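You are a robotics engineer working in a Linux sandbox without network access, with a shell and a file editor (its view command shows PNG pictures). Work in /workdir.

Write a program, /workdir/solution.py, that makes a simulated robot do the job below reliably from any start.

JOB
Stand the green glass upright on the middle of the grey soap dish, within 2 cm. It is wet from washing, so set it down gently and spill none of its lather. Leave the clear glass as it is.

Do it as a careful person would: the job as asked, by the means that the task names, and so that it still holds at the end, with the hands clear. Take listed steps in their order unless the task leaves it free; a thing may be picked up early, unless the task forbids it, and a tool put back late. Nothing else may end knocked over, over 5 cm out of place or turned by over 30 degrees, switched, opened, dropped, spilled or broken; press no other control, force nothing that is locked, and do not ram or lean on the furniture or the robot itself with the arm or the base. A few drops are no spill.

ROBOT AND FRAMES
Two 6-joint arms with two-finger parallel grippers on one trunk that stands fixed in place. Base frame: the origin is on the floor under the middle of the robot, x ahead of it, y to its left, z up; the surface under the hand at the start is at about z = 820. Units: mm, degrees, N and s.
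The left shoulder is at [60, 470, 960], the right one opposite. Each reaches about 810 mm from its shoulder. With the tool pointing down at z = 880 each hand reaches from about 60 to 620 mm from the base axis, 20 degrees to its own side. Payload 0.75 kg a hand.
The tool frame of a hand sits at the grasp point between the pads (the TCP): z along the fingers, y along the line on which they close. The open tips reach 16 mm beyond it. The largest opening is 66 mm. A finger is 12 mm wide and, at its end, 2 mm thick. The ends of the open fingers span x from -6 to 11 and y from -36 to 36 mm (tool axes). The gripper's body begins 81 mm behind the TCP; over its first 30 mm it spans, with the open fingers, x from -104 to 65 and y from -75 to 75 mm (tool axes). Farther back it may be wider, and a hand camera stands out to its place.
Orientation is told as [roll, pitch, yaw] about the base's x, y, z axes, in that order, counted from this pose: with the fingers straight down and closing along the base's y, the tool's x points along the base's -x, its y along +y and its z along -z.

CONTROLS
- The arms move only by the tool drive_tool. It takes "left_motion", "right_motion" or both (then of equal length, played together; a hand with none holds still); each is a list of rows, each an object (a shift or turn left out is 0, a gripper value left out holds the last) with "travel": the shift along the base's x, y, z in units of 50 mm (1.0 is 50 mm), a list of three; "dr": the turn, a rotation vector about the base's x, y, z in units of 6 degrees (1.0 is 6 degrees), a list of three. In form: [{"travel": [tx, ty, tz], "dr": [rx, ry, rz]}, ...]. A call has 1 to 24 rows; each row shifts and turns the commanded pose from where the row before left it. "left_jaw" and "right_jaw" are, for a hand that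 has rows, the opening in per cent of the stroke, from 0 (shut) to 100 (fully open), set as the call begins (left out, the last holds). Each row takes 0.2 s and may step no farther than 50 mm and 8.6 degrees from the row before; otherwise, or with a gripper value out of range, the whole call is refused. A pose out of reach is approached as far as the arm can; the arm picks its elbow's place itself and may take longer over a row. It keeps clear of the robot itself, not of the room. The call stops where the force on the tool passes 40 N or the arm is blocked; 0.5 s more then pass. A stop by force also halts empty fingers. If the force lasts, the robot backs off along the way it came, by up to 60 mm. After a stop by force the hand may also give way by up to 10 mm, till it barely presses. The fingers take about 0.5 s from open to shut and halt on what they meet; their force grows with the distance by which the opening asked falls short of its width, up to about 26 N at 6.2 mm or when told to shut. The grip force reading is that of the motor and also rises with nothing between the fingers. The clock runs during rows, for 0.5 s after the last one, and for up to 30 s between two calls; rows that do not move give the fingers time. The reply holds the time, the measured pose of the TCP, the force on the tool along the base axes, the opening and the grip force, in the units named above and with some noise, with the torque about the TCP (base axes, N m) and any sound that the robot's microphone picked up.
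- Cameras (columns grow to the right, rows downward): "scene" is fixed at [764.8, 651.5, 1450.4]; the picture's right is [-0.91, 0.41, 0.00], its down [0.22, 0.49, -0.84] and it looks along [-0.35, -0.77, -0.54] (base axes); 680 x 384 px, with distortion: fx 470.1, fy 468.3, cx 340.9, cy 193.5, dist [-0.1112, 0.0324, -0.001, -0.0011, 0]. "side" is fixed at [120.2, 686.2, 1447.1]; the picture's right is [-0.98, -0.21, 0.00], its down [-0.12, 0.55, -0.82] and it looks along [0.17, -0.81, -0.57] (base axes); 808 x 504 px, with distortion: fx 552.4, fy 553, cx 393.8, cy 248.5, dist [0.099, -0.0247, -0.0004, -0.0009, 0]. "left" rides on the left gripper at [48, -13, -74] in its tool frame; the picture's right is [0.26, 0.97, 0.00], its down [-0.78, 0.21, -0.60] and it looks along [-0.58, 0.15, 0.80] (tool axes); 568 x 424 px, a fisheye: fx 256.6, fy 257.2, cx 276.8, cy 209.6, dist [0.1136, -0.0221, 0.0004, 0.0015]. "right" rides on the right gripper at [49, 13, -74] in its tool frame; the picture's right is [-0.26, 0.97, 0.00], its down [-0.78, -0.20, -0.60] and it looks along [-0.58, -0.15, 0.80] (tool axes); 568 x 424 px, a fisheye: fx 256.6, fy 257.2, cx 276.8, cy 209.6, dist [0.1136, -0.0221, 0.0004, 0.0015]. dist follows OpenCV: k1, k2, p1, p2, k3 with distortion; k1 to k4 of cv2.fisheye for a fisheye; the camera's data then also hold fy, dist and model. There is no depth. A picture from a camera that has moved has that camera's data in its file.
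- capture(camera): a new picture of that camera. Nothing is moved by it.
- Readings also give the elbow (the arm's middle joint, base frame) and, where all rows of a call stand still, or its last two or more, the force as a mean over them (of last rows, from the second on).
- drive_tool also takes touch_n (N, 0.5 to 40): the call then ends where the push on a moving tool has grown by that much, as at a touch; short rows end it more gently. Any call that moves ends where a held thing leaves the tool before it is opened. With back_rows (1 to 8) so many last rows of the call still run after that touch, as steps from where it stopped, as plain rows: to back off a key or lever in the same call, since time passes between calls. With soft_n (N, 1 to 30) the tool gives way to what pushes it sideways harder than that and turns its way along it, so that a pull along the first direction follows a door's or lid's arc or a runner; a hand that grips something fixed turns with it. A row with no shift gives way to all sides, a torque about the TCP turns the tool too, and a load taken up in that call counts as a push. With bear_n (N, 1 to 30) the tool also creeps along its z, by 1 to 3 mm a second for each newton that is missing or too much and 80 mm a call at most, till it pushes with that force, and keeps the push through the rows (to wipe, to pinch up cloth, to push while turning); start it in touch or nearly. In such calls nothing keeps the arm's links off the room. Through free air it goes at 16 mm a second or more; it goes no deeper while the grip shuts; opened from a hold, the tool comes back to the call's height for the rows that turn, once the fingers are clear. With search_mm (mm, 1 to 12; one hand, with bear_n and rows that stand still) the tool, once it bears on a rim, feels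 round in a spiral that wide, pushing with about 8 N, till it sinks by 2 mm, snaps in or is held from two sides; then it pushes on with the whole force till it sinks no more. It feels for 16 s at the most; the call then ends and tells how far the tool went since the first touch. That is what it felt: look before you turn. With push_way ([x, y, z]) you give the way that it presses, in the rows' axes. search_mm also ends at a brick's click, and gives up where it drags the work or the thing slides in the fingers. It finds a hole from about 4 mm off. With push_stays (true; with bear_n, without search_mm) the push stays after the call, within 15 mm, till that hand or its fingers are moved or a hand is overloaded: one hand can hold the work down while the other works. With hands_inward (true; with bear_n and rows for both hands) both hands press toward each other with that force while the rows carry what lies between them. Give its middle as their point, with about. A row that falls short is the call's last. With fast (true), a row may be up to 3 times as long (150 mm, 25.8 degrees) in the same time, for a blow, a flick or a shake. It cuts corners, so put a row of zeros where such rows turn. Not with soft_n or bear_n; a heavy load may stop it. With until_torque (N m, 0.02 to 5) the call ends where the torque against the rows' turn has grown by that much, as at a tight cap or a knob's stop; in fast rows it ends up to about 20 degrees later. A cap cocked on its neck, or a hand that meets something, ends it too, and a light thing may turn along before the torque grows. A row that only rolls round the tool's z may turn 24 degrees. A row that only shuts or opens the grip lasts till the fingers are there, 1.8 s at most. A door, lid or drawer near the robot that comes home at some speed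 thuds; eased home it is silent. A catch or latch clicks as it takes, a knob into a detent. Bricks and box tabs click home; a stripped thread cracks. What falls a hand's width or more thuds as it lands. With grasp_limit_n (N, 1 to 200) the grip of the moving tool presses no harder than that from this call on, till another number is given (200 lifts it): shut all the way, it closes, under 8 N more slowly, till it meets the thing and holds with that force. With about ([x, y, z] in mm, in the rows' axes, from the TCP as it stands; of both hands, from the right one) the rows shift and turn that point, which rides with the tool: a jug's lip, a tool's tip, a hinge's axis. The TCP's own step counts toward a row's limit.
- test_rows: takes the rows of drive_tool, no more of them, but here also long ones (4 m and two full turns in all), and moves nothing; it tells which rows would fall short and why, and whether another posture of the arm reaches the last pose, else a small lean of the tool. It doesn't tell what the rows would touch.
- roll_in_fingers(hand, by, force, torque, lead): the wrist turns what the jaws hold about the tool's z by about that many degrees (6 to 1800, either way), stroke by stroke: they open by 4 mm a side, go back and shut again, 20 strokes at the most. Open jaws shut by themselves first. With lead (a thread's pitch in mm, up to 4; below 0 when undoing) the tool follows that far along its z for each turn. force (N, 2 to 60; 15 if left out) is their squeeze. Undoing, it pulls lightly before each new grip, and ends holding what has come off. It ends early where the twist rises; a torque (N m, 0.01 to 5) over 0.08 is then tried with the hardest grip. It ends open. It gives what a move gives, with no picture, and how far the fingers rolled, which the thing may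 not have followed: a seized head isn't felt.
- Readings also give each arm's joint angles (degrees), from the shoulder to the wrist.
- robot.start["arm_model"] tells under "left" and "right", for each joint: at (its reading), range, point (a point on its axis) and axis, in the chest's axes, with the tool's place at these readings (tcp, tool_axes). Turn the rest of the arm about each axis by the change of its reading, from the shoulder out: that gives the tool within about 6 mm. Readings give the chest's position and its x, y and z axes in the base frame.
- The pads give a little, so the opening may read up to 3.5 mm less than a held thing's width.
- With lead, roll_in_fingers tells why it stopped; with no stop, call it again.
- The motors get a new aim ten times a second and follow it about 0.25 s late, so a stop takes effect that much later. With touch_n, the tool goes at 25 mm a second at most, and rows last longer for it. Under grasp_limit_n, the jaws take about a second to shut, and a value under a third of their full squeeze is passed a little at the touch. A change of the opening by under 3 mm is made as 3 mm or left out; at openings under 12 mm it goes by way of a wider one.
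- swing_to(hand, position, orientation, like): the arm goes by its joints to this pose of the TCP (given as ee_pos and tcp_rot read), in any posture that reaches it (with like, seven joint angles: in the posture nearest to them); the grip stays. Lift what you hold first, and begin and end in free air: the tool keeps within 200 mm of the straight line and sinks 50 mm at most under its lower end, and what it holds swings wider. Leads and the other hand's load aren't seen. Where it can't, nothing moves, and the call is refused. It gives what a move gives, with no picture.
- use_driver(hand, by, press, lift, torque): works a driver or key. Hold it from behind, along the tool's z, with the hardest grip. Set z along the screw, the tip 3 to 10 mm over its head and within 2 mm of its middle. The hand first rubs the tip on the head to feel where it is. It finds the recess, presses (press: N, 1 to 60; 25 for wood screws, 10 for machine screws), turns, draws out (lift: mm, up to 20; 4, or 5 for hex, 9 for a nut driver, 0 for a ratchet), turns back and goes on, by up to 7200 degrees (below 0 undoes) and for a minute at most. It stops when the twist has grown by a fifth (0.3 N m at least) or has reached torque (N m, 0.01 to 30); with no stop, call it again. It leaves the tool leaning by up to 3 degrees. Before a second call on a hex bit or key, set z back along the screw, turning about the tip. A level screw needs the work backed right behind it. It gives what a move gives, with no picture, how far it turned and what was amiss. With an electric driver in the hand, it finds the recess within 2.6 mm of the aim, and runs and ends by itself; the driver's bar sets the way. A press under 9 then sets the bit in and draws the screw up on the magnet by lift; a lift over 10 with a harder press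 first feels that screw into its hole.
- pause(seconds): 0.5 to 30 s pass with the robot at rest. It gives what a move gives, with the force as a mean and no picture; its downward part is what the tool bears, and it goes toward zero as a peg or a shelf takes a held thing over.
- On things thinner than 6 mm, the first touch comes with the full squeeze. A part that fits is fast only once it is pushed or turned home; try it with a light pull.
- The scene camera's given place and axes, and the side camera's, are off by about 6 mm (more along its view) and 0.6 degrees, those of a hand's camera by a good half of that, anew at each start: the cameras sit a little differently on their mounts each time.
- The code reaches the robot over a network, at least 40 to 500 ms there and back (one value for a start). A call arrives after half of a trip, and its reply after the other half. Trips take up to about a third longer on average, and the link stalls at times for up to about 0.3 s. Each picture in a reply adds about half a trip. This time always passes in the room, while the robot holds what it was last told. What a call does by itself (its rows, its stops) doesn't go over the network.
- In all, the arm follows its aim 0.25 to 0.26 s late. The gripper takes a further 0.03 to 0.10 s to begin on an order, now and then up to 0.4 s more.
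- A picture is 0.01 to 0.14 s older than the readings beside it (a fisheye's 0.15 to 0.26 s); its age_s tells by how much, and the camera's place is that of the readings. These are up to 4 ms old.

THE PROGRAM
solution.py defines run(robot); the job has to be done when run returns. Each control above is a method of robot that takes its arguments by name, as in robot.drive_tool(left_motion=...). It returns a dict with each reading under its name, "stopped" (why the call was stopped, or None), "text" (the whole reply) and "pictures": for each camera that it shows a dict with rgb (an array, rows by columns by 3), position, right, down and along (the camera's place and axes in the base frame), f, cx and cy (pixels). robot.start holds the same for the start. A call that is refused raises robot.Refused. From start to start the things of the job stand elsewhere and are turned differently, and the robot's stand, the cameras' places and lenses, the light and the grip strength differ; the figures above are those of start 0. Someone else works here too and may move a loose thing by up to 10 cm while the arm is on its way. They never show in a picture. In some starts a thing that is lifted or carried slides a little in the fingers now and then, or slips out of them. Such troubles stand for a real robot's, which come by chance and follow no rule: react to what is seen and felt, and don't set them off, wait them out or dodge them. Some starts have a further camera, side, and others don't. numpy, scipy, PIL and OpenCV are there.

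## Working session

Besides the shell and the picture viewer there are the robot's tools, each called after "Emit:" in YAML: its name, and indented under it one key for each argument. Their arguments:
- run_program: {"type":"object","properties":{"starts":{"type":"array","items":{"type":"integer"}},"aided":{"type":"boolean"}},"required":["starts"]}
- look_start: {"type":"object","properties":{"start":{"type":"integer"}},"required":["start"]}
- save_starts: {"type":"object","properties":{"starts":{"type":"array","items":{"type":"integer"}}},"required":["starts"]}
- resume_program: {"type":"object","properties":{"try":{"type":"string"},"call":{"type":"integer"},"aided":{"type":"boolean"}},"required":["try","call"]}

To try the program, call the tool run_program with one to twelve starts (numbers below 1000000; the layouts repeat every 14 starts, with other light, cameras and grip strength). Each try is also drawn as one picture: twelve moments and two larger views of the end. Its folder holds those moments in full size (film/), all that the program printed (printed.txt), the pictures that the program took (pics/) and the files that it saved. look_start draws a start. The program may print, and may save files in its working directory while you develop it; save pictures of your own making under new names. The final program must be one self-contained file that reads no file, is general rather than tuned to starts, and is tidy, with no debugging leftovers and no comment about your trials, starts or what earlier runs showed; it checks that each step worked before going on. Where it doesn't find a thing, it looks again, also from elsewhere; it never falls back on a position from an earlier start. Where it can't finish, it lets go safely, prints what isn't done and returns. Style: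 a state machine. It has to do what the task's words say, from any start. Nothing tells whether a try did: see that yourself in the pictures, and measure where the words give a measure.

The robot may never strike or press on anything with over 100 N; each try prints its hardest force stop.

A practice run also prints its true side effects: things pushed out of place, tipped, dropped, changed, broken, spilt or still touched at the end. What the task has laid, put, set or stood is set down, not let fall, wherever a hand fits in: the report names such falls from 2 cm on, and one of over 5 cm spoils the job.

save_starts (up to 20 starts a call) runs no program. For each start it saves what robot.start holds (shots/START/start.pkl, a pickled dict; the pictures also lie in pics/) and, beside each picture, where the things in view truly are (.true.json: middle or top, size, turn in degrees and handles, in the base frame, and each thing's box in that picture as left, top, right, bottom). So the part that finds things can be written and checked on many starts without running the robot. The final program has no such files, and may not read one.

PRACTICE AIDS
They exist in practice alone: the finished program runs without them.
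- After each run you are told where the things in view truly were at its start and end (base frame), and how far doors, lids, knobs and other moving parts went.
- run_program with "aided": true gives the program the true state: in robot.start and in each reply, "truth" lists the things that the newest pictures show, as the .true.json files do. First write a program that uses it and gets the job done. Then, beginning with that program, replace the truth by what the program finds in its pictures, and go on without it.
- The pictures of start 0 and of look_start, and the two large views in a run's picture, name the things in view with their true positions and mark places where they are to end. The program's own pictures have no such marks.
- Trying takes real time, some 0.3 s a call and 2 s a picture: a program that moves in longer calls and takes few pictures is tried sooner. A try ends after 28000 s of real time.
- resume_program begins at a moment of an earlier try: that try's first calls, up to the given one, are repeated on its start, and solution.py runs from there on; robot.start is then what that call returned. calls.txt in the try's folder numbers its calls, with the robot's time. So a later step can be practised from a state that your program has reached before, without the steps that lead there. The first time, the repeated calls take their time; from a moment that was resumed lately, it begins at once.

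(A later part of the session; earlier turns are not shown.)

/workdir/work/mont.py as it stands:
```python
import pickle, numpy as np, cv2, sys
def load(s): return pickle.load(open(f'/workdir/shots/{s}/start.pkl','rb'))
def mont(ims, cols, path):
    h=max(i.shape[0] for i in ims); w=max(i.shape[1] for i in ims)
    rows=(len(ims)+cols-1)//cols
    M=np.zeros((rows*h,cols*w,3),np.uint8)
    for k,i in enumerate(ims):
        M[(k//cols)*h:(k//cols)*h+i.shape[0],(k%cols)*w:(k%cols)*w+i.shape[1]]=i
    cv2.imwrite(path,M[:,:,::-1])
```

View /workdir/work/m_scene.png

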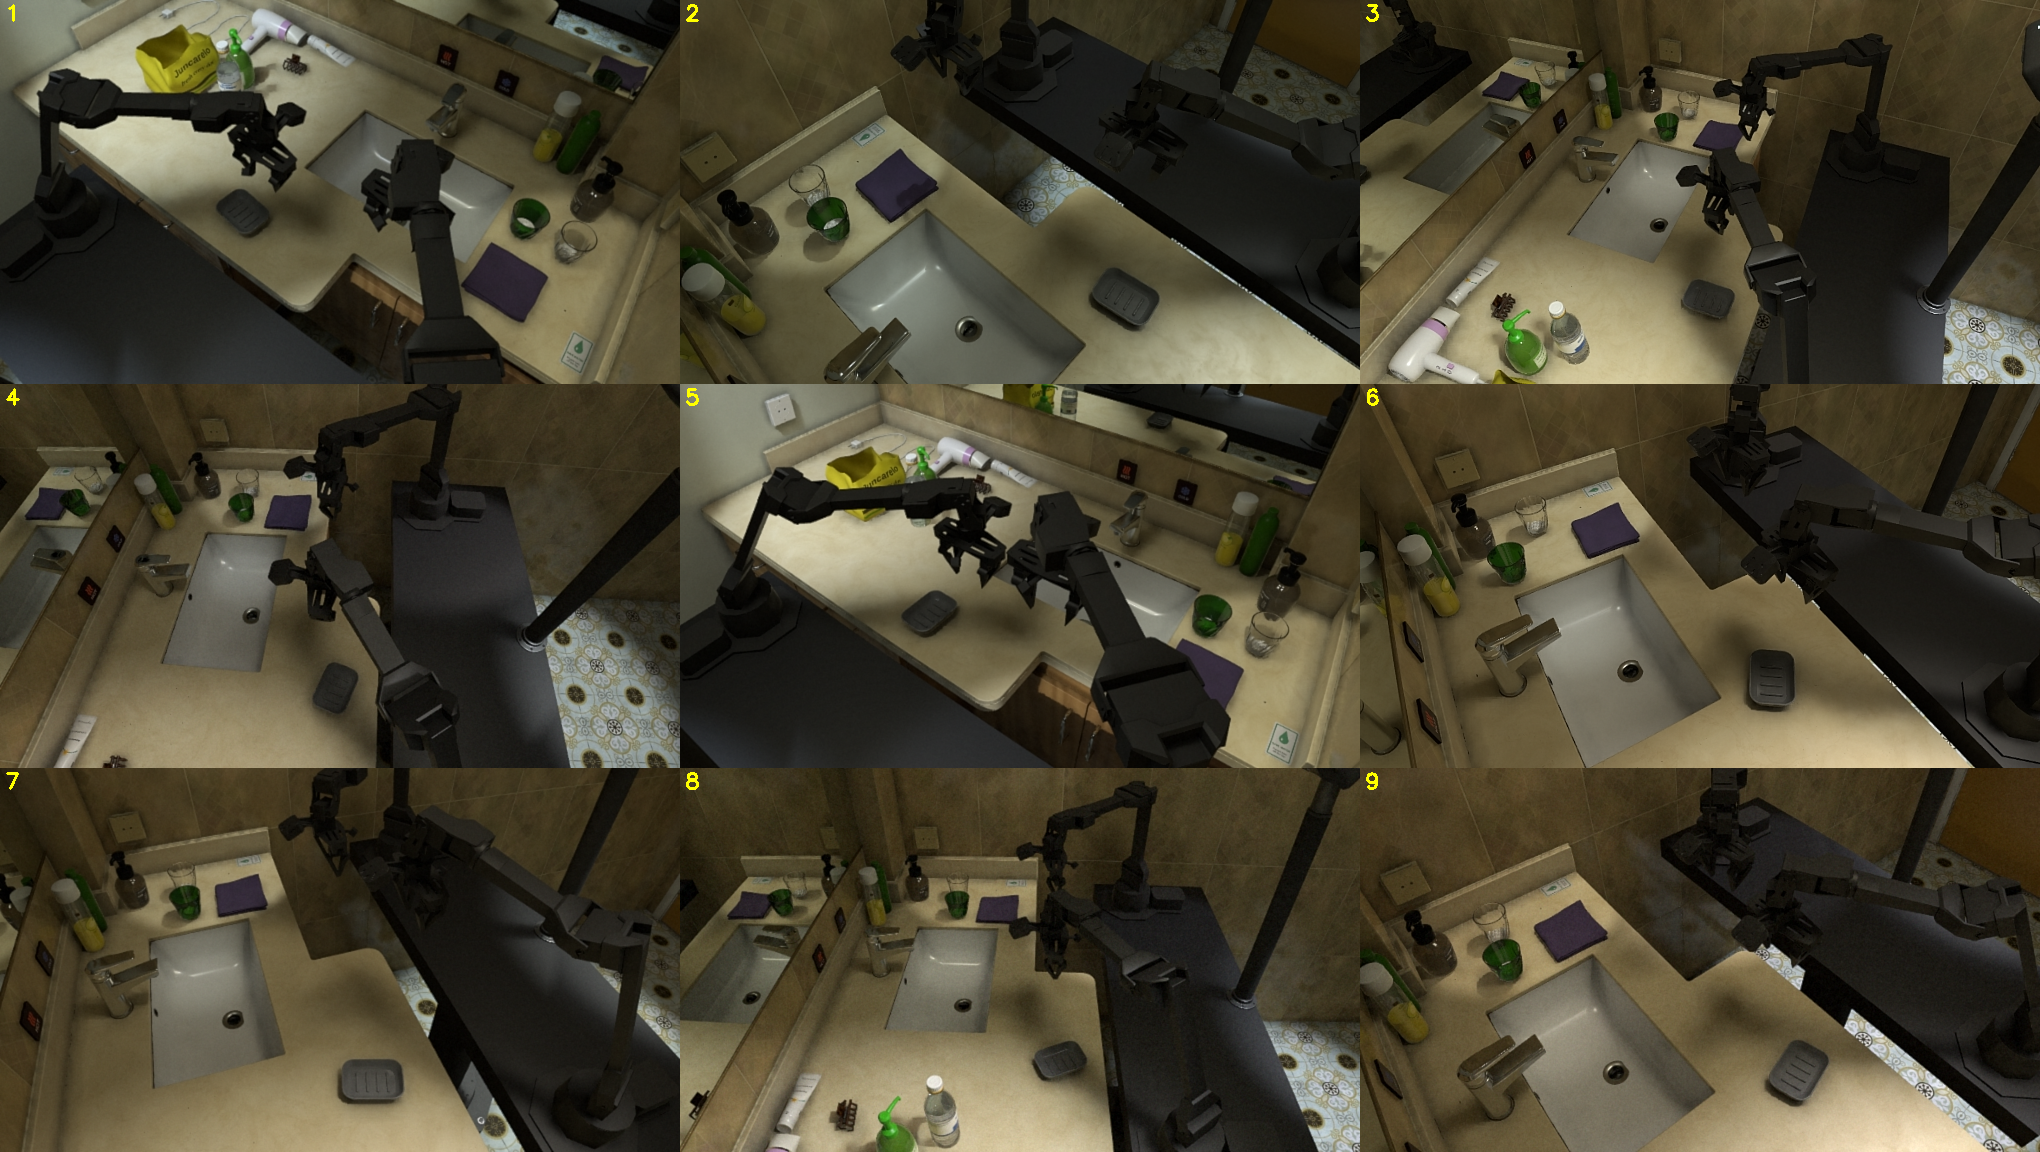

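View /workdir/work/m_right.png

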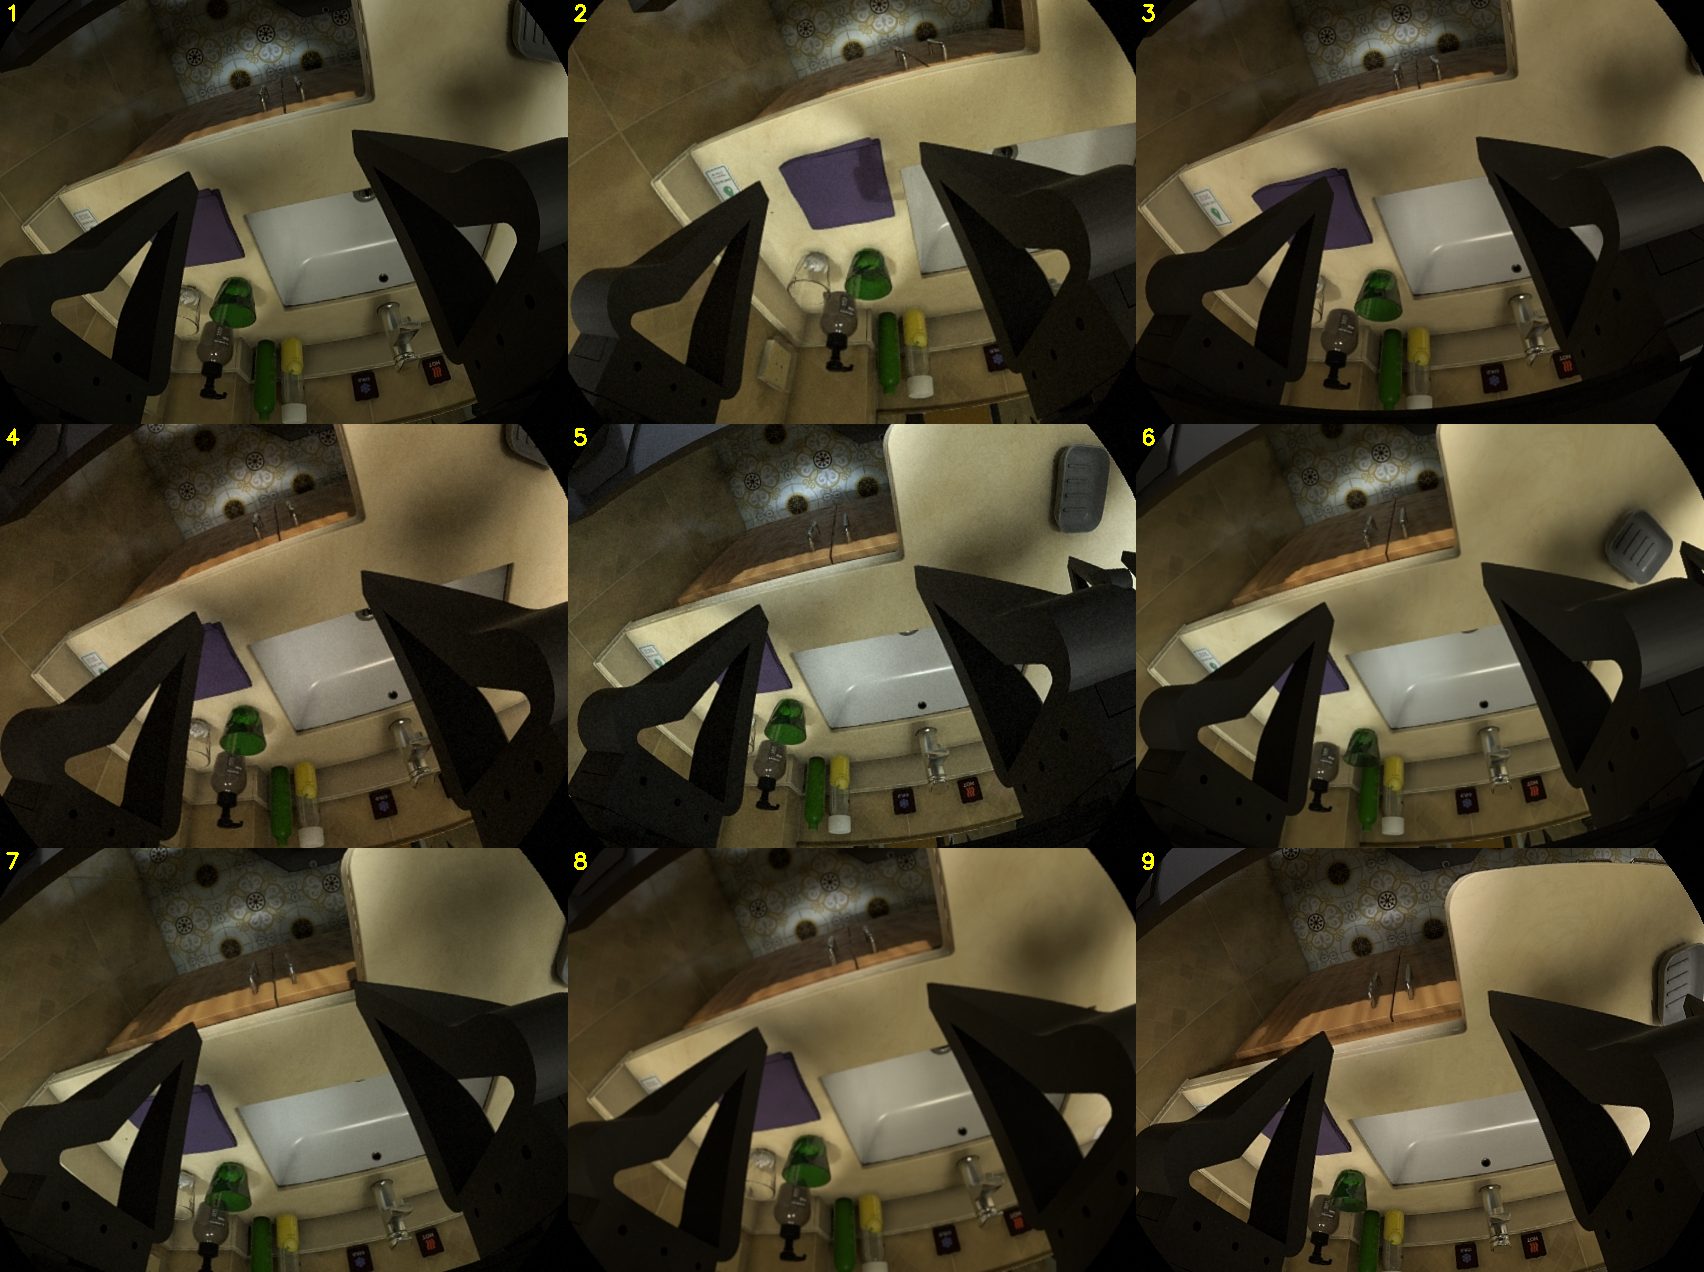

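```bash
cd /workdir; cat > work/crop.py <<'E'
import sys, json; sys.path.insert(0,'/workdir/work')
from mont import *
name=sys.argv[1]; cams=sys.argv[2].split(','); starts=[int(x) for x in sys.argv[3].split(',')]
ims=[]
for s in starts:
    d=load(s)
    for cam in cams:
        if cam not in d['pictures']: continue
        t=json.load(open(f'/workdir/shots/{s}/pics/000_{cam}.true.json'))['things']
        for o in t:
            if (name=='green' and o['name']=='glass' and o['size'][2]==75) or o['name']==name:
                l,tp,r,b=o['box']; cx,cy=(l+r)//2,(tp+b)//2; h=max(r-l,b-tp)//2+8
                im=cv2.copyMakeBorder(d['pictures'][cam]['rgb'],200,200,200,200,0)[cy-h+200:cy+h+200,cx-h+200:cx+h+200]
                im=cv2.resize(im,(320,320),interpolation=cv2.INTER_CUBIC)
                im=(255*(im/255.)**0.7).astype(np.uint8)
                cv2.putText(im,f'{s} {cam}',(5,20),0,0.6,(255,255,0),1)
                ims.append(im)
mont(ims,5,'/workdir/work/crop.png')
E
python3 work/crop.py green scene,side,right 0,1,2,5,6
```

```text
(no output)
```

View /workdir/work/crop.png

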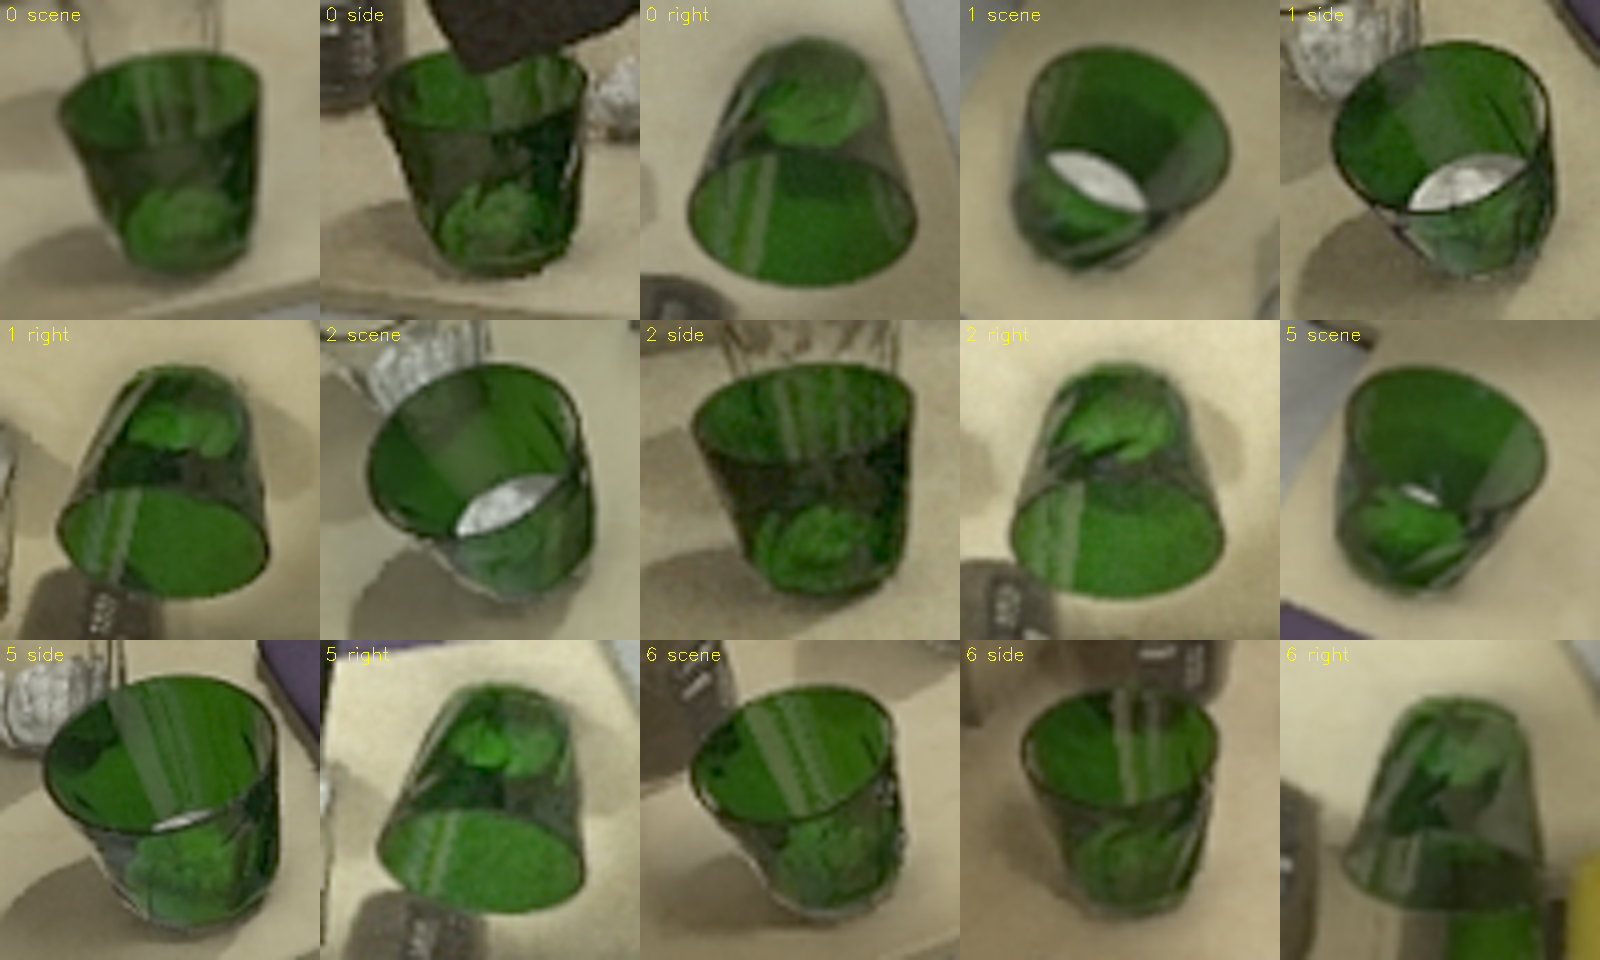

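```bash
cd /workdir; cat > work/cam.py <<'E'
import numpy as np, cv2
def project(p, P):
    P=np.asarray(P,float); d=P-np.asarray(p['position'])
    x=d@np.asarray(p['right']); y=d@np.asarray(p['down']); z=d@np.asarray(p['along'])
    k=p['dist']
    if p['model']=='fisheye':
        r=np.hypot(x,y)+1e-9; th=np.arctan2(r,z); t2=th*th
        td=th*(1+t2*(k[0]+t2*(k[1]+t2*(k[2]+t2*k[3]))))
        u=x/r*td; v=y/r*td
    else:
        z=np.where(z>1,z,np.nan)
        a=x/z; b=y/z; r2=a*a+b*b; r2=np.where(r2<1.5,r2,np.nan)
        g=1+r2*(k[0]+r2*(k[1]+r2*k[4]))
        u=a*g+2*k[2]*a*b+k[3]*(r2+2*a*a); v=b*g+k[2]*(r2+2*b*b)+2*k[3]*a*b
    return np.stack([u*p['f']+p['cx'],v*p['fy']+p['cy']],-1)
def ortho(p,z=820,x0=100,x1=1000,y0=-750,y1=600,step=1.5):
    xs=np.arange(x1,x0,-step); ys=np.arange(y1,y0,-step)
    X,Y=np.meshgrid(xs,ys,indexing='ij')
    uv=np.nan_to_num(project(p,np.stack([X,Y,np.full_like(X,z)],-1)),nan=-10).astype(np.float32)
    im=cv2.remap(p['rgb'],uv[...,0],uv[...,1],cv2.INTER_LINEAR)
    im=(255*(im/255.)**0.7).astype(np.uint8)
    for x in range(x0,x1,100):
        r=int((x1-x)/step); cv2.line(im,(0,r),(im.shape[1],r),(0,255,255),1); cv2.putText(im,str(x),(0,r-2),0,0.4,(255,255,0),1)
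    for y in range(-700,y1,100):
        c=int((y1-y)/step); cv2.line(im,(c,0),(c,im.shape[0]),(0,255,255),1); cv2.putText(im,str(y),(c,12),0,0.4,(255,255,0),1)
    return im
E
python3 -c "
import sys; sys.path.insert(0,'work')
from mont import *; from cam import *
ims=[ortho(load(s)['pictures'][c]) for s,c in [(1,'scene'),(6,'scene'),(7,'scene'),(0,'scene')]]
mont(ims,2,'work/o.png')
import numpy as np, json
for s in range(14):
    t={}
    for cam in ['scene','side','right','left']:
        for o in json.load(open(f'shots/{s}/pics/000_{cam}.true.json'))['things']:
            n=o['name']
            if n=='glass' and o['size'][2]==75: n='green'
            t[n]=o
    g=np.array(t['green']['centre'][:2]); d=np.array(t['soap dish']['centre'][:2])
    print(s,g,d,t['soap dish']['yaw'],'gR',round(np.hypot(*(g-[60,-470]))),'dR',round(np.hypot(*(d-[60,-470]))),'dL',round(np.hypot(*(d-[60,470]))),t['microfibre cloth']['centre'], t.get('glass',{}).get('centre'))
"
```

```text
0 [ 694. -426.] [301. 194.] -100.0 gR 636 dR 706 dL 366 [534.0, -477.0, 827.0] [685.0, -558.0, 862.0]
1 [ 686. -400.] [320. 156.] 82.0 gR 630 dR 678 dL 408 [534.0, -427.0, 827.0] None
2 [ 704. -426.] [402. 137.] 97.0 gR 646 dR 697 dL 477 [534.0, -427.0, 827.0] [685.0, -533.0, 862.0]
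3 [ 710. -373.] [340. 200.] 180.0 gR 657 dR 726 dL 389 [534.0, -427.0, 827.0] None
4 [ 682. -403.] [322. 171.] 70.0 gR 626 dR 692 dL 398 [534.0, -427.0, 827.0] None
5 [ 671. -386.] [324. 156.] 178.0 gR 617 dR 679 dL 410 [534.0, -427.0, 827.0] None
6 [ 786. -393.] [422. 159.] -126.0 gR 730 dR 726 dL 477 [534.0, -427.0, 827.0] None
7 [ 734. -397.] [423. 261.] -18.0 gR 678 dR 816 dL 419 [584.0, -427.0, 827.0] None
8 [ 673. -403.] [327. 234.] 24.0 gR 617 dR 753 dL 356 [534.0, -427.0, 827.0] None
9 [ 761. -399.] [424. 213.] 16.0 gR 705 dR 774 dL 446 [584.0, -427.0, 827.0] None
10 [ 690. -383.] [338. 235.] -33.0 gR 636 dR 758 dL 364 [534.0, -427.0, 827.0] None
11 [ 731. -375.] [305. 147.] 67.0 gR 678 dR 664 dL 405 [534.0, -427.0, 827.0] None
12 [ 667. -365.] [297. 150.] -27.0 gR 616 dR 664 dL 398 [534.0, -427.0, 827.0] None
13 [ 761. -395.] [367. 212.] 107.0 gR 705 dR 748 dL 401 [534.0, -427.0, 827.0] None
```

View /workdir/work/o.png

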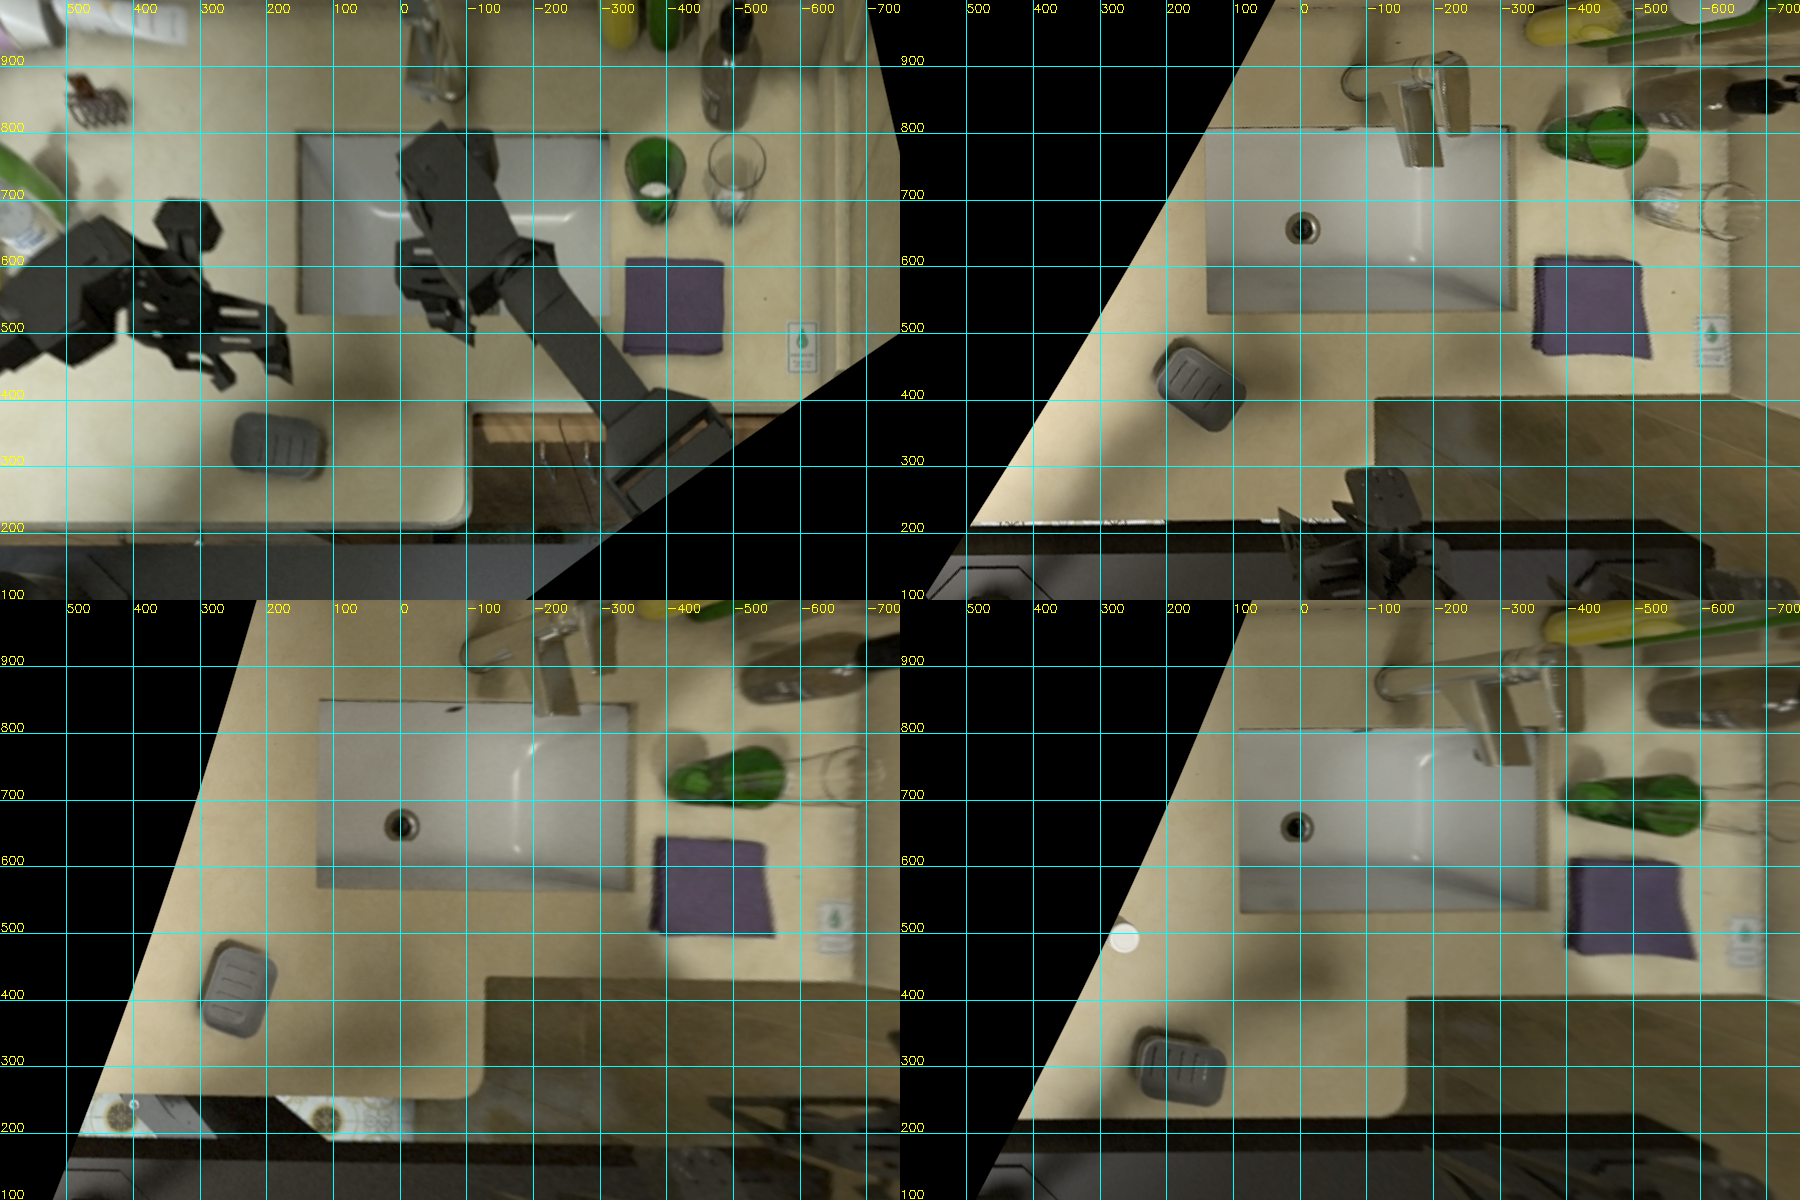

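```bash
cd /workdir; cat > solution.py <<'E'
import numpy as np, pickle, time
from scipy.spatial.transform import Rotation as Rot
R0=np.diag([-1.,1,-1])
def pose(r,h): return np.array(r[h+'_ee_pos']), Rot.from_euler('xyz',r[h+'_tcp_rot'],degrees=True).as_matrix()@R0
def ori(yaw,tilt,roll=0):
    return Rot.from_euler('z',yaw,degrees=True).as_matrix()@Rot.from_euler('y',-tilt,degrees=True).as_matrix()@R0@Rot.from_euler('z',roll,degrees=True).as_matrix()
def run(robot):
    log=[]
    st={'r':robot.start}
    cmd={h:pose(robot.start,h) for h in ('left','right')}
    def note(tag,r,h='right'):
        st['r']=r; log.append((tag,r,cmd[h]))
        p,R=pose(r,h)
        print(tag,'t',r['time_s'],'stop',r['stopped'],'err',np.round(p-cmd[h][0],1),np.round(Rot.from_matrix(R@cmd[h][1].T).as_rotvec(degrees=True),1),'F',r[h+'_contact_force'],r[h+'_joint angles'],list(r['pictures']))
    def move(h,p,R,step=25,astep=5,**kw):
        p0,Rc=cmd[h]; d=np.array(p)-p0; w=Rot.from_matrix(R@Rc.T).as_rotvec(degrees=True)
        n=max(1,int(np.ceil(max(np.linalg.norm(d)/step,np.linalg.norm(w)/astep))))
        n=min(n,24)
        rows=[{'travel':list(d/n/50),'dr':list(w/n/6)}]*n
        r=robot.drive_tool(**{h+'_motion':rows},**kw); cmd[h]=(np.array(p,float),R); note('move',r,h); return r
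    def cap(c):
        r=robot.capture(camera=c); note('cap '+c,r); return r
    g=[t for t in robot.start['truth'] if t['name']=='glass' and t['size'][2]==75][0]
    c=np.array(g['centre'][:2])
    r=move('right',[c[0]-150,c[1],1000],ori(0,0)); print(r['text']); print(r.keys())
    note('pause',robot.pause(seconds=1))
    r=cap('right'); print(r['text'])
    note('zero',robot.drive_tool(right_motion=[{}]*2))
    note('zero',robot.drive_tool(right_motion=[{}]*2))
    move('right',[c[0]-70,c[1],970],ori(0,20)); cap('right')
    move('right',[c[0]-50,c[1]+40,940],ori(0,45)); cap('right'); cap('scene'); cap('side')
    move('right',[c[0]-90,c[1]+40,1000],ori(0,45,85))
    cap('right')
    move('right',[c[0]-90,c[1]+40,1000],ori(0,45,170))
    cap('right')
    move('right',[c[0]-20,c[1]+40,940],ori(0,45,170))
    cap('right'); cap('scene'); cap('side')
    pickle.dump(log,open('log.pkl','wb'))
E
```

```text
(no output)
```

Emit:
run_program:
  starts: [1]
  aided: true

```text
start 1: the program crashed; ended at 4 s after 3 calls; force stops 0; side effects: none; picture: runs/002_start1/film.png
truly, at the start (base frame, mm): glass middle [686.0, -400.0, 857.0], turned 21.0 degrees; soap dish middle [320.0, 156.0, 832.0], turned 82.0 degrees; microfibre cloth middle [534.0, -427.0, 827.0], its own corners [[467.0, -348.0, 821.0], [465.0, -361.0, 823.0], [461.0, -359.0, 827.0], [472.0, -351.0, 831.0]], 27% lying open; white lid middle [585.0, 445.0, 1030.0], turned -60.0 degrees; water bottle middle [585.0, 445.0, 926.0], turned -60.0 degrees
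truly, at the end (base frame, mm): glass middle [686.0, -400.0, 857.0], turned 21.0 degrees; soap dish middle [320.0, 156.0, 832.0], turned 82.0 degrees; microfibre cloth middle [534.0, -427.0, 827.0], its own corners [[467.0, -348.0, 821.0], [465.0, -361.0, 823.0], [461.0, -359.0, 827.0], [472.0, -351.0, 831.0]], 27% lying open; glass middle [685.0, -512.0, 862.0], turned -90.0 degrees; notice card middle [477.0, -620.0, 820.0], turned -90.0 degrees; foam soap pump middle [840.0, -503.0, 980.0], slid to -0.0 (shut 0.0, open 15.0); foam soap bottle middle [837.0, -507.0, 884.0], turned -134.0 degrees; socket lid middle [816.0, -633.0, 995.0], turned to -0.0 degrees (shut 0.0, open 100.0); shower gel cap middle [944.0, -415.0, 1014.0], turned -178.0 degrees; mouthwash cap middle [949.0, -347.0, 1009.0], turned -118.0 degrees; aloe shower gel bottle middle [944.0, -415.0, 918.0], turned -178.0 degrees; lemon mouthwash bottle middle [949.0, -347.0, 914.0], turned -118.0 degrees; white lid middle [585.0, 445.0, 1030.0], turned -60.0 degrees; water bottle middle [585.0, 445.0, 926.0], turned -60.0 degrees; tap lever middle [859.0, -94.0, 970.0], turned to -0.0 degrees (shut 0.0, open 25.0)
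truly, parts that move: foam soap pump slides from 0 (shut) to 15 (open) mm: -0 at the start, -0 to -0 on the way, -0 at the end; socket lid turns from 0 (shut) to 100 (open) degrees: -0 at the start, -0 to -0 on the way, -0 at the end; tap lever turns from 0 (shut) to 25 (open) degrees: -0 at the start, -0 to -0 on the way, -0 at the end
move t 2.8 stop None err [-2.7  1.5 -0.1] [ 0.6  0.1 -0.1] F [-20.2, -2.7, -7.0] [8.3, 24.6, 0.0, 67.0, 0.6, 88.4, 8.4] []
time_s: 2.8
left_ee_pos: [344.3, 83.6, 999.2]
left_tcp_rot: [0.5, 0.4, 0.0]
left_contact_force: [0.9, 0.9, -0.1]
left_ft_torque: [0.1, 0.07, 0.0]
left_gripper_width: 66.0
left_gripper_force: 0.0
left_joint angles: [53.6, 25.3, 0.0, 66.0, 0.1, 89.4, 53.6]
left_elbow: [168.0, 323.0, 1206.0]
right_ee_pos: [533.3, -398.5, 999.9]
right_tcp_rot: [0.6, 0.1, -0.1]
right_contact_force: [-20.2, -2.7, -7.0]
right_ft_torque: [0.08, -0.31, -0.06]
right_gripper_width: 66.0
right_gripper_force: 0.0
right_joint angles: [8.3, 24.6, 0.0, 67.0, 0.6, 88.4, 8.4]
right_elbow: [237.0, -444.0, 1208.0]
right joints allow a turn about the tool's z of: [160.0, -180.0]
chest position: [-0.0, -0.1, 960.1]
chest axes: [[1.0, 0.0, 0.0], [0.0, 1.0, 0.0], [0.0, 0.0, 1.0]]
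dict_keys(['stopped', 'text', 'time_s', 'left_ee_pos', 'left_tcp_rot', 'left_contact_force', 'left_ft_torque', 'left_gripper_width', 'left_gripper_force', 'left_joint angles', 'left_elbow', 'right_ee_pos', 'right_tcp_rot', 'right_contact_force', 'right_ft_torque', 'right_gripper_width', 'right_gripper_force', 'right_joint angles', 'right_elbow', "right joints allow a turn about the tool's z of", 'chest position', 'chest axes', 'truth', 'pictures'])
pause t 4.3 stop None err [-2.   1.3 -0.3] [0.6 0.  0. ] F [-19.7, -2.2, -4.9] [8.3, 24.7, 0.0, 66.9, 0.6, 88.4, 8.3] []
Traceback (most recent call last):
  File "solution.py", line 27, in run
    r=cap('right'); print(r['text'])
  File "solution.py", line 22, in cap
    r=robot.capture(camera=c); note('cap '+c,r); return r
                               ~~~~^^^^^^^^^^^^
  File "solution.py", line 13, in note
    p,R=pose(r,h)
        ~~~~^^^^^
  File "solution.py", line 4, in pose
    def pose(r,h): return np.array(r[h+'_ee_pos']), Rot.from_euler('xyz',r[h+'_tcp_rot'],degrees=True).as_matrix()@R0
                                   ~^^^^^^^^^^^^^
KeyError: 'right_ee_pos'
```

```bash
cd /workdir; python3 - <<'E'
s=open('solution.py').read()
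s=s.replace("r=robot.capture(camera=c); note('cap '+c,r); return r","r=robot.capture(camera=c); log.append(('cap '+c,r,st['r'])); return r")
s=s.replace("r=cap('right'); print(r['text'])","r=cap('right'); print(r['text'],r.keys())").replace("; print(r['text']); print(r.keys())","")
open('solution.py','w').write(s)
E
```

```text
(no output)
```

Emit:
run_program:
  starts: [1]
  aided: true

```text
start 1: the program ran to its end; ended at 19 s after 19 calls; force stops 0; side effects: none; picture: runs/003_start1/film.png
truly, at the start (base frame, mm): glass middle [686.0, -400.0, 857.0], turned 21.0 degrees; soap dish middle [320.0, 156.0, 832.0], turned 82.0 degrees; microfibre cloth middle [534.0, -427.0, 827.0], its own corners [[467.0, -348.0, 821.0], [465.0, -361.0, 823.0], [461.0, -359.0, 827.0], [472.0, -351.0, 831.0]], 27% lying open; white lid middle [585.0, 445.0, 1030.0], turned -60.0 degrees; water bottle middle [585.0, 445.0, 926.0], turned -60.0 degrees
truly, at the end (base frame, mm): glass middle [686.0, -400.0, 857.0], turned 21.0 degrees; soap dish middle [320.0, 156.0, 832.0], turned 82.0 degrees; glass middle [685.0, -512.0, 862.0], turned -90.0 degrees; microfibre cloth middle [534.0, -427.0, 827.0], its own corners [[467.0, -348.0, 821.0], [465.0, -361.0, 823.0], [461.0, -359.0, 827.0], [472.0, -351.0, 831.0]], 27% lying open; foam soap pump middle [840.0, -503.0, 980.0], slid to -0.0 (shut 0.0, open 15.0); foam soap bottle middle [837.0, -507.0, 884.0], turned -134.0 degrees; aloe shower gel bottle middle [944.0, -415.0, 918.0], turned -178.0 degrees; lemon mouthwash bottle middle [949.0, -347.0, 914.0], turned -118.0 degrees; mouthwash cap middle [949.0, -347.0, 1009.0], turned -118.0 degrees; shower gel cap middle [944.0, -415.0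, 1014.0], turned -178.0 degrees; socket lid middle [816.0, -633.0, 995.0], turned to -0.0 degrees (shut 0.0, open 100.0); tap lever middle [859.0, -94.0, 970.0], turned to -0.0 degrees (shut 0.0, open 25.0); notice card middle [477.0, -620.0, 820.0], turned -90.0 degrees; temperature lever middle [872.0, -93.0, 953.0], turned to -3.0 degrees (shut -45.0, open 45.0); drain stopper middle [628.0, -98.0, 669.0], turned to 90.0 degrees (shut 0.0, open 90.0); white lid middle [585.0, 445.0, 1030.0], turned -60.0 degrees
truly, parts that move: foam soap pump slides from 0 (shut) to 15 (open) mm: -0 at the start, -0 to -0 on the way, -0 at the end; socket lid turns from 0 (shut) to 100 (open) degrees: -0 at the start, -0 to -0 on the way, -0 at the end; tap lever turns from 0 (shut) to 25 (open) degrees: -0 at the start, -0 to -0 on the way, -0 at the end; temperature lever turns from -45 (shut) to 45 (open) degrees: -3 at the start, -3 to -3 on the way, -3 at the end; drain stopper turns from 0 (shut) to 90 (open) degrees: 90 at the start, 90 to 90 on the way, 90 at the end
move t 2.8 stop None err [-2.7  1.5 -0.1] [ 0.6  0.1 -0.1] F [-20.2, -2.7, -7.0] [8.3, 24.6, 0.0, 67.0, 0.6, 88.4, 8.4] []
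pause t 4.3 stop None err [-2.   1.3 -0.3] [0.6 0.  0. ] F [-19.7, -2.2, -4.9] [8.3, 24.7, 0.0, 66.9, 0.6, 88.4, 8.3] []
taken dict_keys(['stopped', 'text', 'taken', 'truth', 'pictures'])
zero t 5.4 stop None err [-1.8  1.2 -0.2] [0.6 0.  0. ] F [-18.0, -1.4, -5.3] [8.3, 24.7, 0.0, 66.8, 0.6, 88.4, 8.3] []
zero t 6.3 stop None err [-1.6  1.2 -0.1] [0.6 0.  0. ] F [-16.6, -1.8, -3.8] [8.3, 24.7, 0.0, 66.8, 0.6, 88.4, 8.3] []
move t 7.7 stop None err [-3.2  2.5  4.7] [0.8 0.  0.6] F [0.5, -0.1, 6.1] [8.2, 27.6, 0.0, 69.3, -2.1, 63.3, 8.3] []
move t 9.6 stop None err [ -0.8  -2.9 -18.8] [-0.1  2.1  0.1] F [18.0, 4.7, -2.5] [13.8, 26.0, 0.0, 91.0, -24.9, 22.9, 33.1] []
move t 13.8 stop None err [  1.1  -0.2 -17.8] [-1.2  1.4 -0.5] F [15.7, 5.3, -2.9] [15.9, 15.0, 0.0, 96.0, -25.4, 29.1, 118.8] []
move t 17.1 stop None err [ -2.9  -0.6 -18.8] [-18.3   3.5  17.9] F [-2.4, 0.0, -8.2] [15.8, 14.9, 0.0, 95.4, -22.4, 31.2, 175.7] []
move t 18.5 stop None err [-6.2  0.6 -2.4] [-18.    2.2  17.5] F [-17.4, -3.9, 0.5] [13.7, 29.1, 0.0, 82.3, -21.7, 28.3, 174.3] []
```

```bash
cd /workdir; ls runs/003_start1 runs/003_start1/pics; cat runs/003_start1/calls.txt | cut -c1-150 | head -8; python3 -c "
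import sys; sys.path.insert(0,'work')
from mont import *; from cam import *
import json
log=pickle.load(open('runs/003_start1/log.pkl','rb'))
ims=[]
for tag,r,x in log:
    if tag.startswith('cap'):
        c=tag[4:]; p=r['pictures'][c]; im=(255*(p['rgb']/255.)**0.7).astype(np.uint8)
        a=np.linspace(0,2*np.pi,40)
        for rad,z in [(42.5,895),(30,820)]:
            uv=project(p,np.stack([686+rad*np.cos(a),-400+rad*np.sin(a),z+0*a],-1))
            for q in uv: cv2.circle(im,(int(q[0]),int(q[1])),1,(255,0,0),-1)
        if c=='right': ims.append(im)
mont(ims,3,'work/o.png')
"
```

```text
runs/003_start1:
calls.txt
film
film.png
log.pkl
pics
printed.txt
solution.py

runs/003_start1/pics:
000_left.json
000_left.png
000_right.json
000_right.png
000_scene.json
000_scene.png
000_side.json
000_side.png
003_right.json
003_right.png
008_right.json
008_right.png
010_right.json
010_right.png
011_scene.json
011_scene.png
012_side.json
012_side.png
014_right.json
014_right.png
017_right.json
017_right.png
019_right.json
019_right.png
020_scene.json
020_scene.png
021_side.json
021_side.png
1 2.8 s drive_tool
2 4.3 s pause
3 4.4 s capture
4 5.4 s drive_tool
5 6.3 s drive_tool
6 7.7 s drive_tool
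7 7.8 s capture
8 9.6 s drive_tool
```

View /workdir/work/o.png

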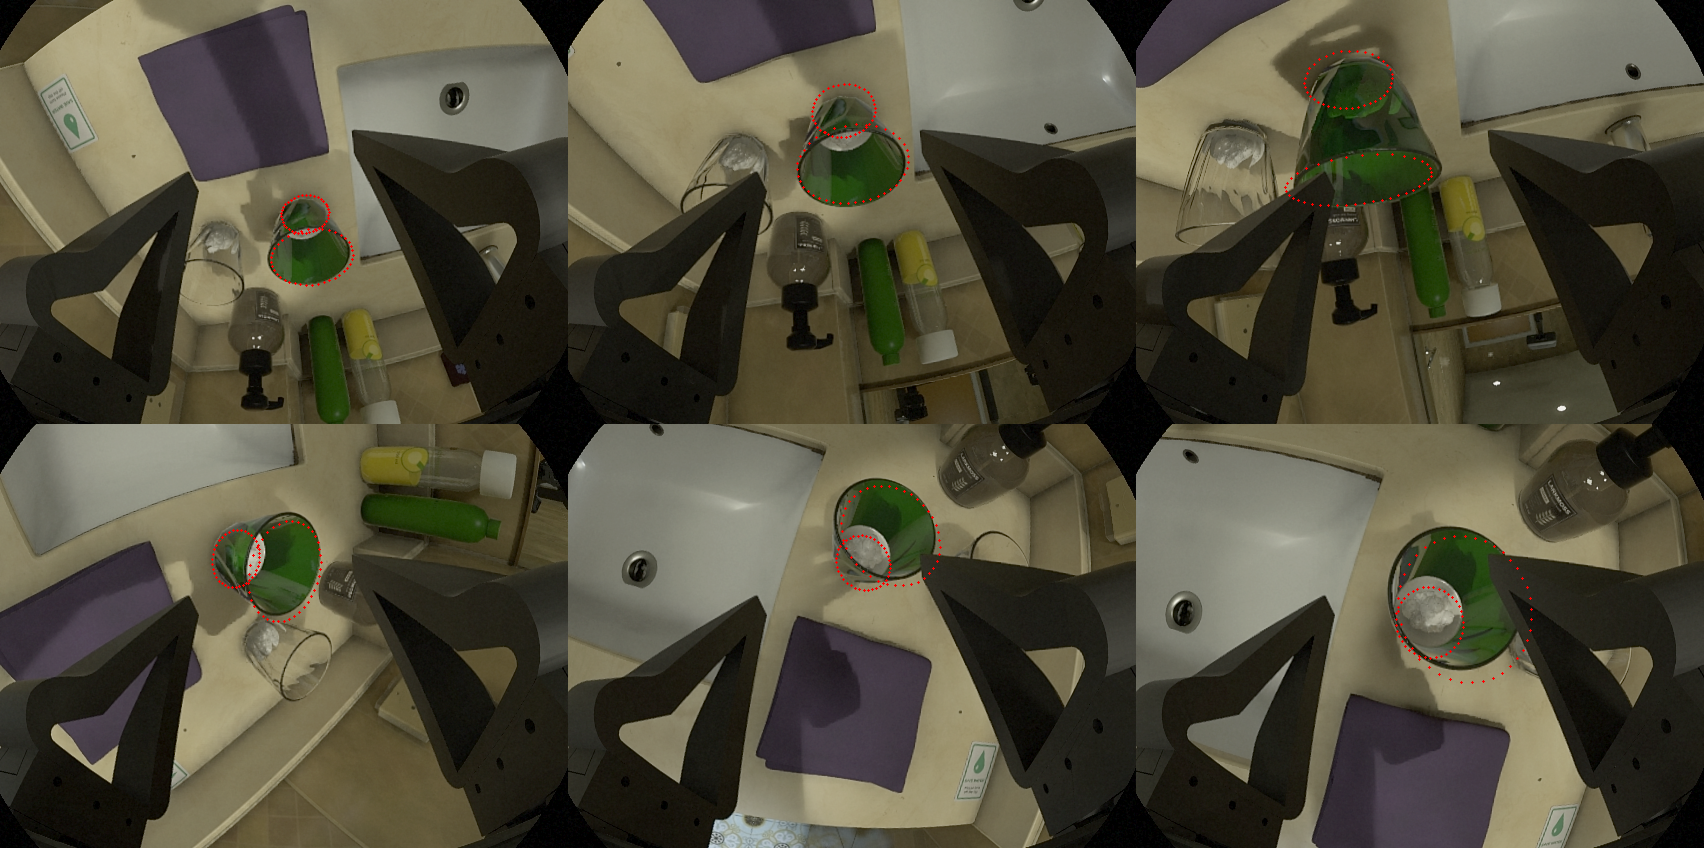

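```bash
cd /workdir; cat > work/kin.py <<'E'
import numpy as np
from scipy.spatial.transform import Rotation as Rot
R0=np.diag([-1.,1,-1])
def pose(r,h): return np.array(r[h+'_ee_pos'],float), Rot.from_euler('xyz',r[h+'_tcp_rot'],degrees=True).as_matrix()@R0
def ori(yaw,tilt,roll=0):
    return Rot.from_euler('z',yaw,degrees=True).as_matrix()@Rot.from_euler('y',-tilt,degrees=True).as_matrix()@R0@Rot.from_euler('z',roll,degrees=True).as_matrix()
J=[0,1,3,4,5,6]
class Kin:
    def __init__(s,start,h):
        m=start['arm_model'][h]; c=np.array(start['chest position'])
        s.at=np.array(m['at'])[J]; s.pt=np.array(m['point'])[J]+c; s.ax=np.array(m['axis'])[J]; s.ax/=np.linalg.norm(s.ax,axis=1)[:,None]
        s.rng=np.array(m['range'])[J]; s.tcp=np.array(m['tcp'])+c; s.R=Rot.from_matrix(np.array(m['tool_axes']).T).as_matrix()
    def fk(s,q,jac=False):
        A=np.eye(3); b=np.zeros(3); axs=[]; pts=[]
        for i in range(6):
            axs.append(A@s.ax[i]); pts.append(A@s.pt[i]+b)
            T=Rot.from_rotvec(s.ax[i]*np.radians(q[i]-s.at[i])).as_matrix()
            b=b+A@(s.pt[i]-T@s.pt[i]); A=A@T
        p=A@s.tcp+b; R=A@s.R
        if not jac: return p,R
        axs=np.array(axs); Jm=np.vstack([np.cross(axs,p-np.array(pts)).T*np.pi/180,axs.T])
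        return p,R,Jm
    def ik(s,p,R,q):
        q=np.array(q,float); W=np.array([1,1,1,3,3,3.])
        for _ in range(60):
            p1,R1,Jm=s.fk(q,True)
            e=np.r_[p-p1,Rot.from_matrix(R@R1.T).as_rotvec(degrees=True)]*W
            if np.linalg.norm(e)<0.01: break
            Jm=Jm*W[:,None]; d=np.linalg.solve(Jm.T@Jm+1e-3*np.eye(6),Jm.T@e)
            q+=d/max(1,np.abs(d).max()/15)
        return q,np.linalg.norm(e)
E
cat work/kin.py > solution.py; cat >> solution.py <<'E'
import pickle
def run(robot):
    log=[]
    cmd={h:pose(robot.start,h) for h in ('left','right')}
    def move(h,p,R,step=25,astep=5,tag='',**kw):
        p0,Rc=cmd[h]; d=np.array(p)-p0; w=Rot.from_matrix(R@Rc.T).as_rotvec(degrees=True)
        n=max(1,int(np.ceil(max(np.linalg.norm(d)/step,np.linalg.norm(w)/astep))))
        n=min(n,24)
        rows=[{'travel':list(d/n/50),'dr':list(w/n/6)}]*n
        r=robot.drive_tool(**{h+'_motion':rows},**kw); cmd[h]=(np.array(p,float),R); log.append((h,tag,cmd[h],r)); return r
    for h,p,R in (('right',np.array([640,-380,990.]),ori(5,40)),('left',np.array([350,180,950.]),ori(-45,5))):
        K=Kin(robot.start,h)
        r=move(h,p,R); q0,_=K.ik(p,R,np.array(r[h+'_joint angles'])[J])
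        for j in range(6):
            for d in [1,2,3,4,3,2,1,0,-1,-2,-1,0]:
                q=q0.copy(); q[j]+=d
                move(h,*K.fk(q),tag=(j,d))
        for k in range(12):
            move(h,cmd[h][0]+[0,0,-3],cmd[h][1],tag='down')
        for k in range(12):
            move(h,cmd[h][0]+[0,0,3],cmd[h][1],tag='up')
    pickle.dump((robot.start,log),open('log.pkl','wb'))
E
```

```text
(no output)
```

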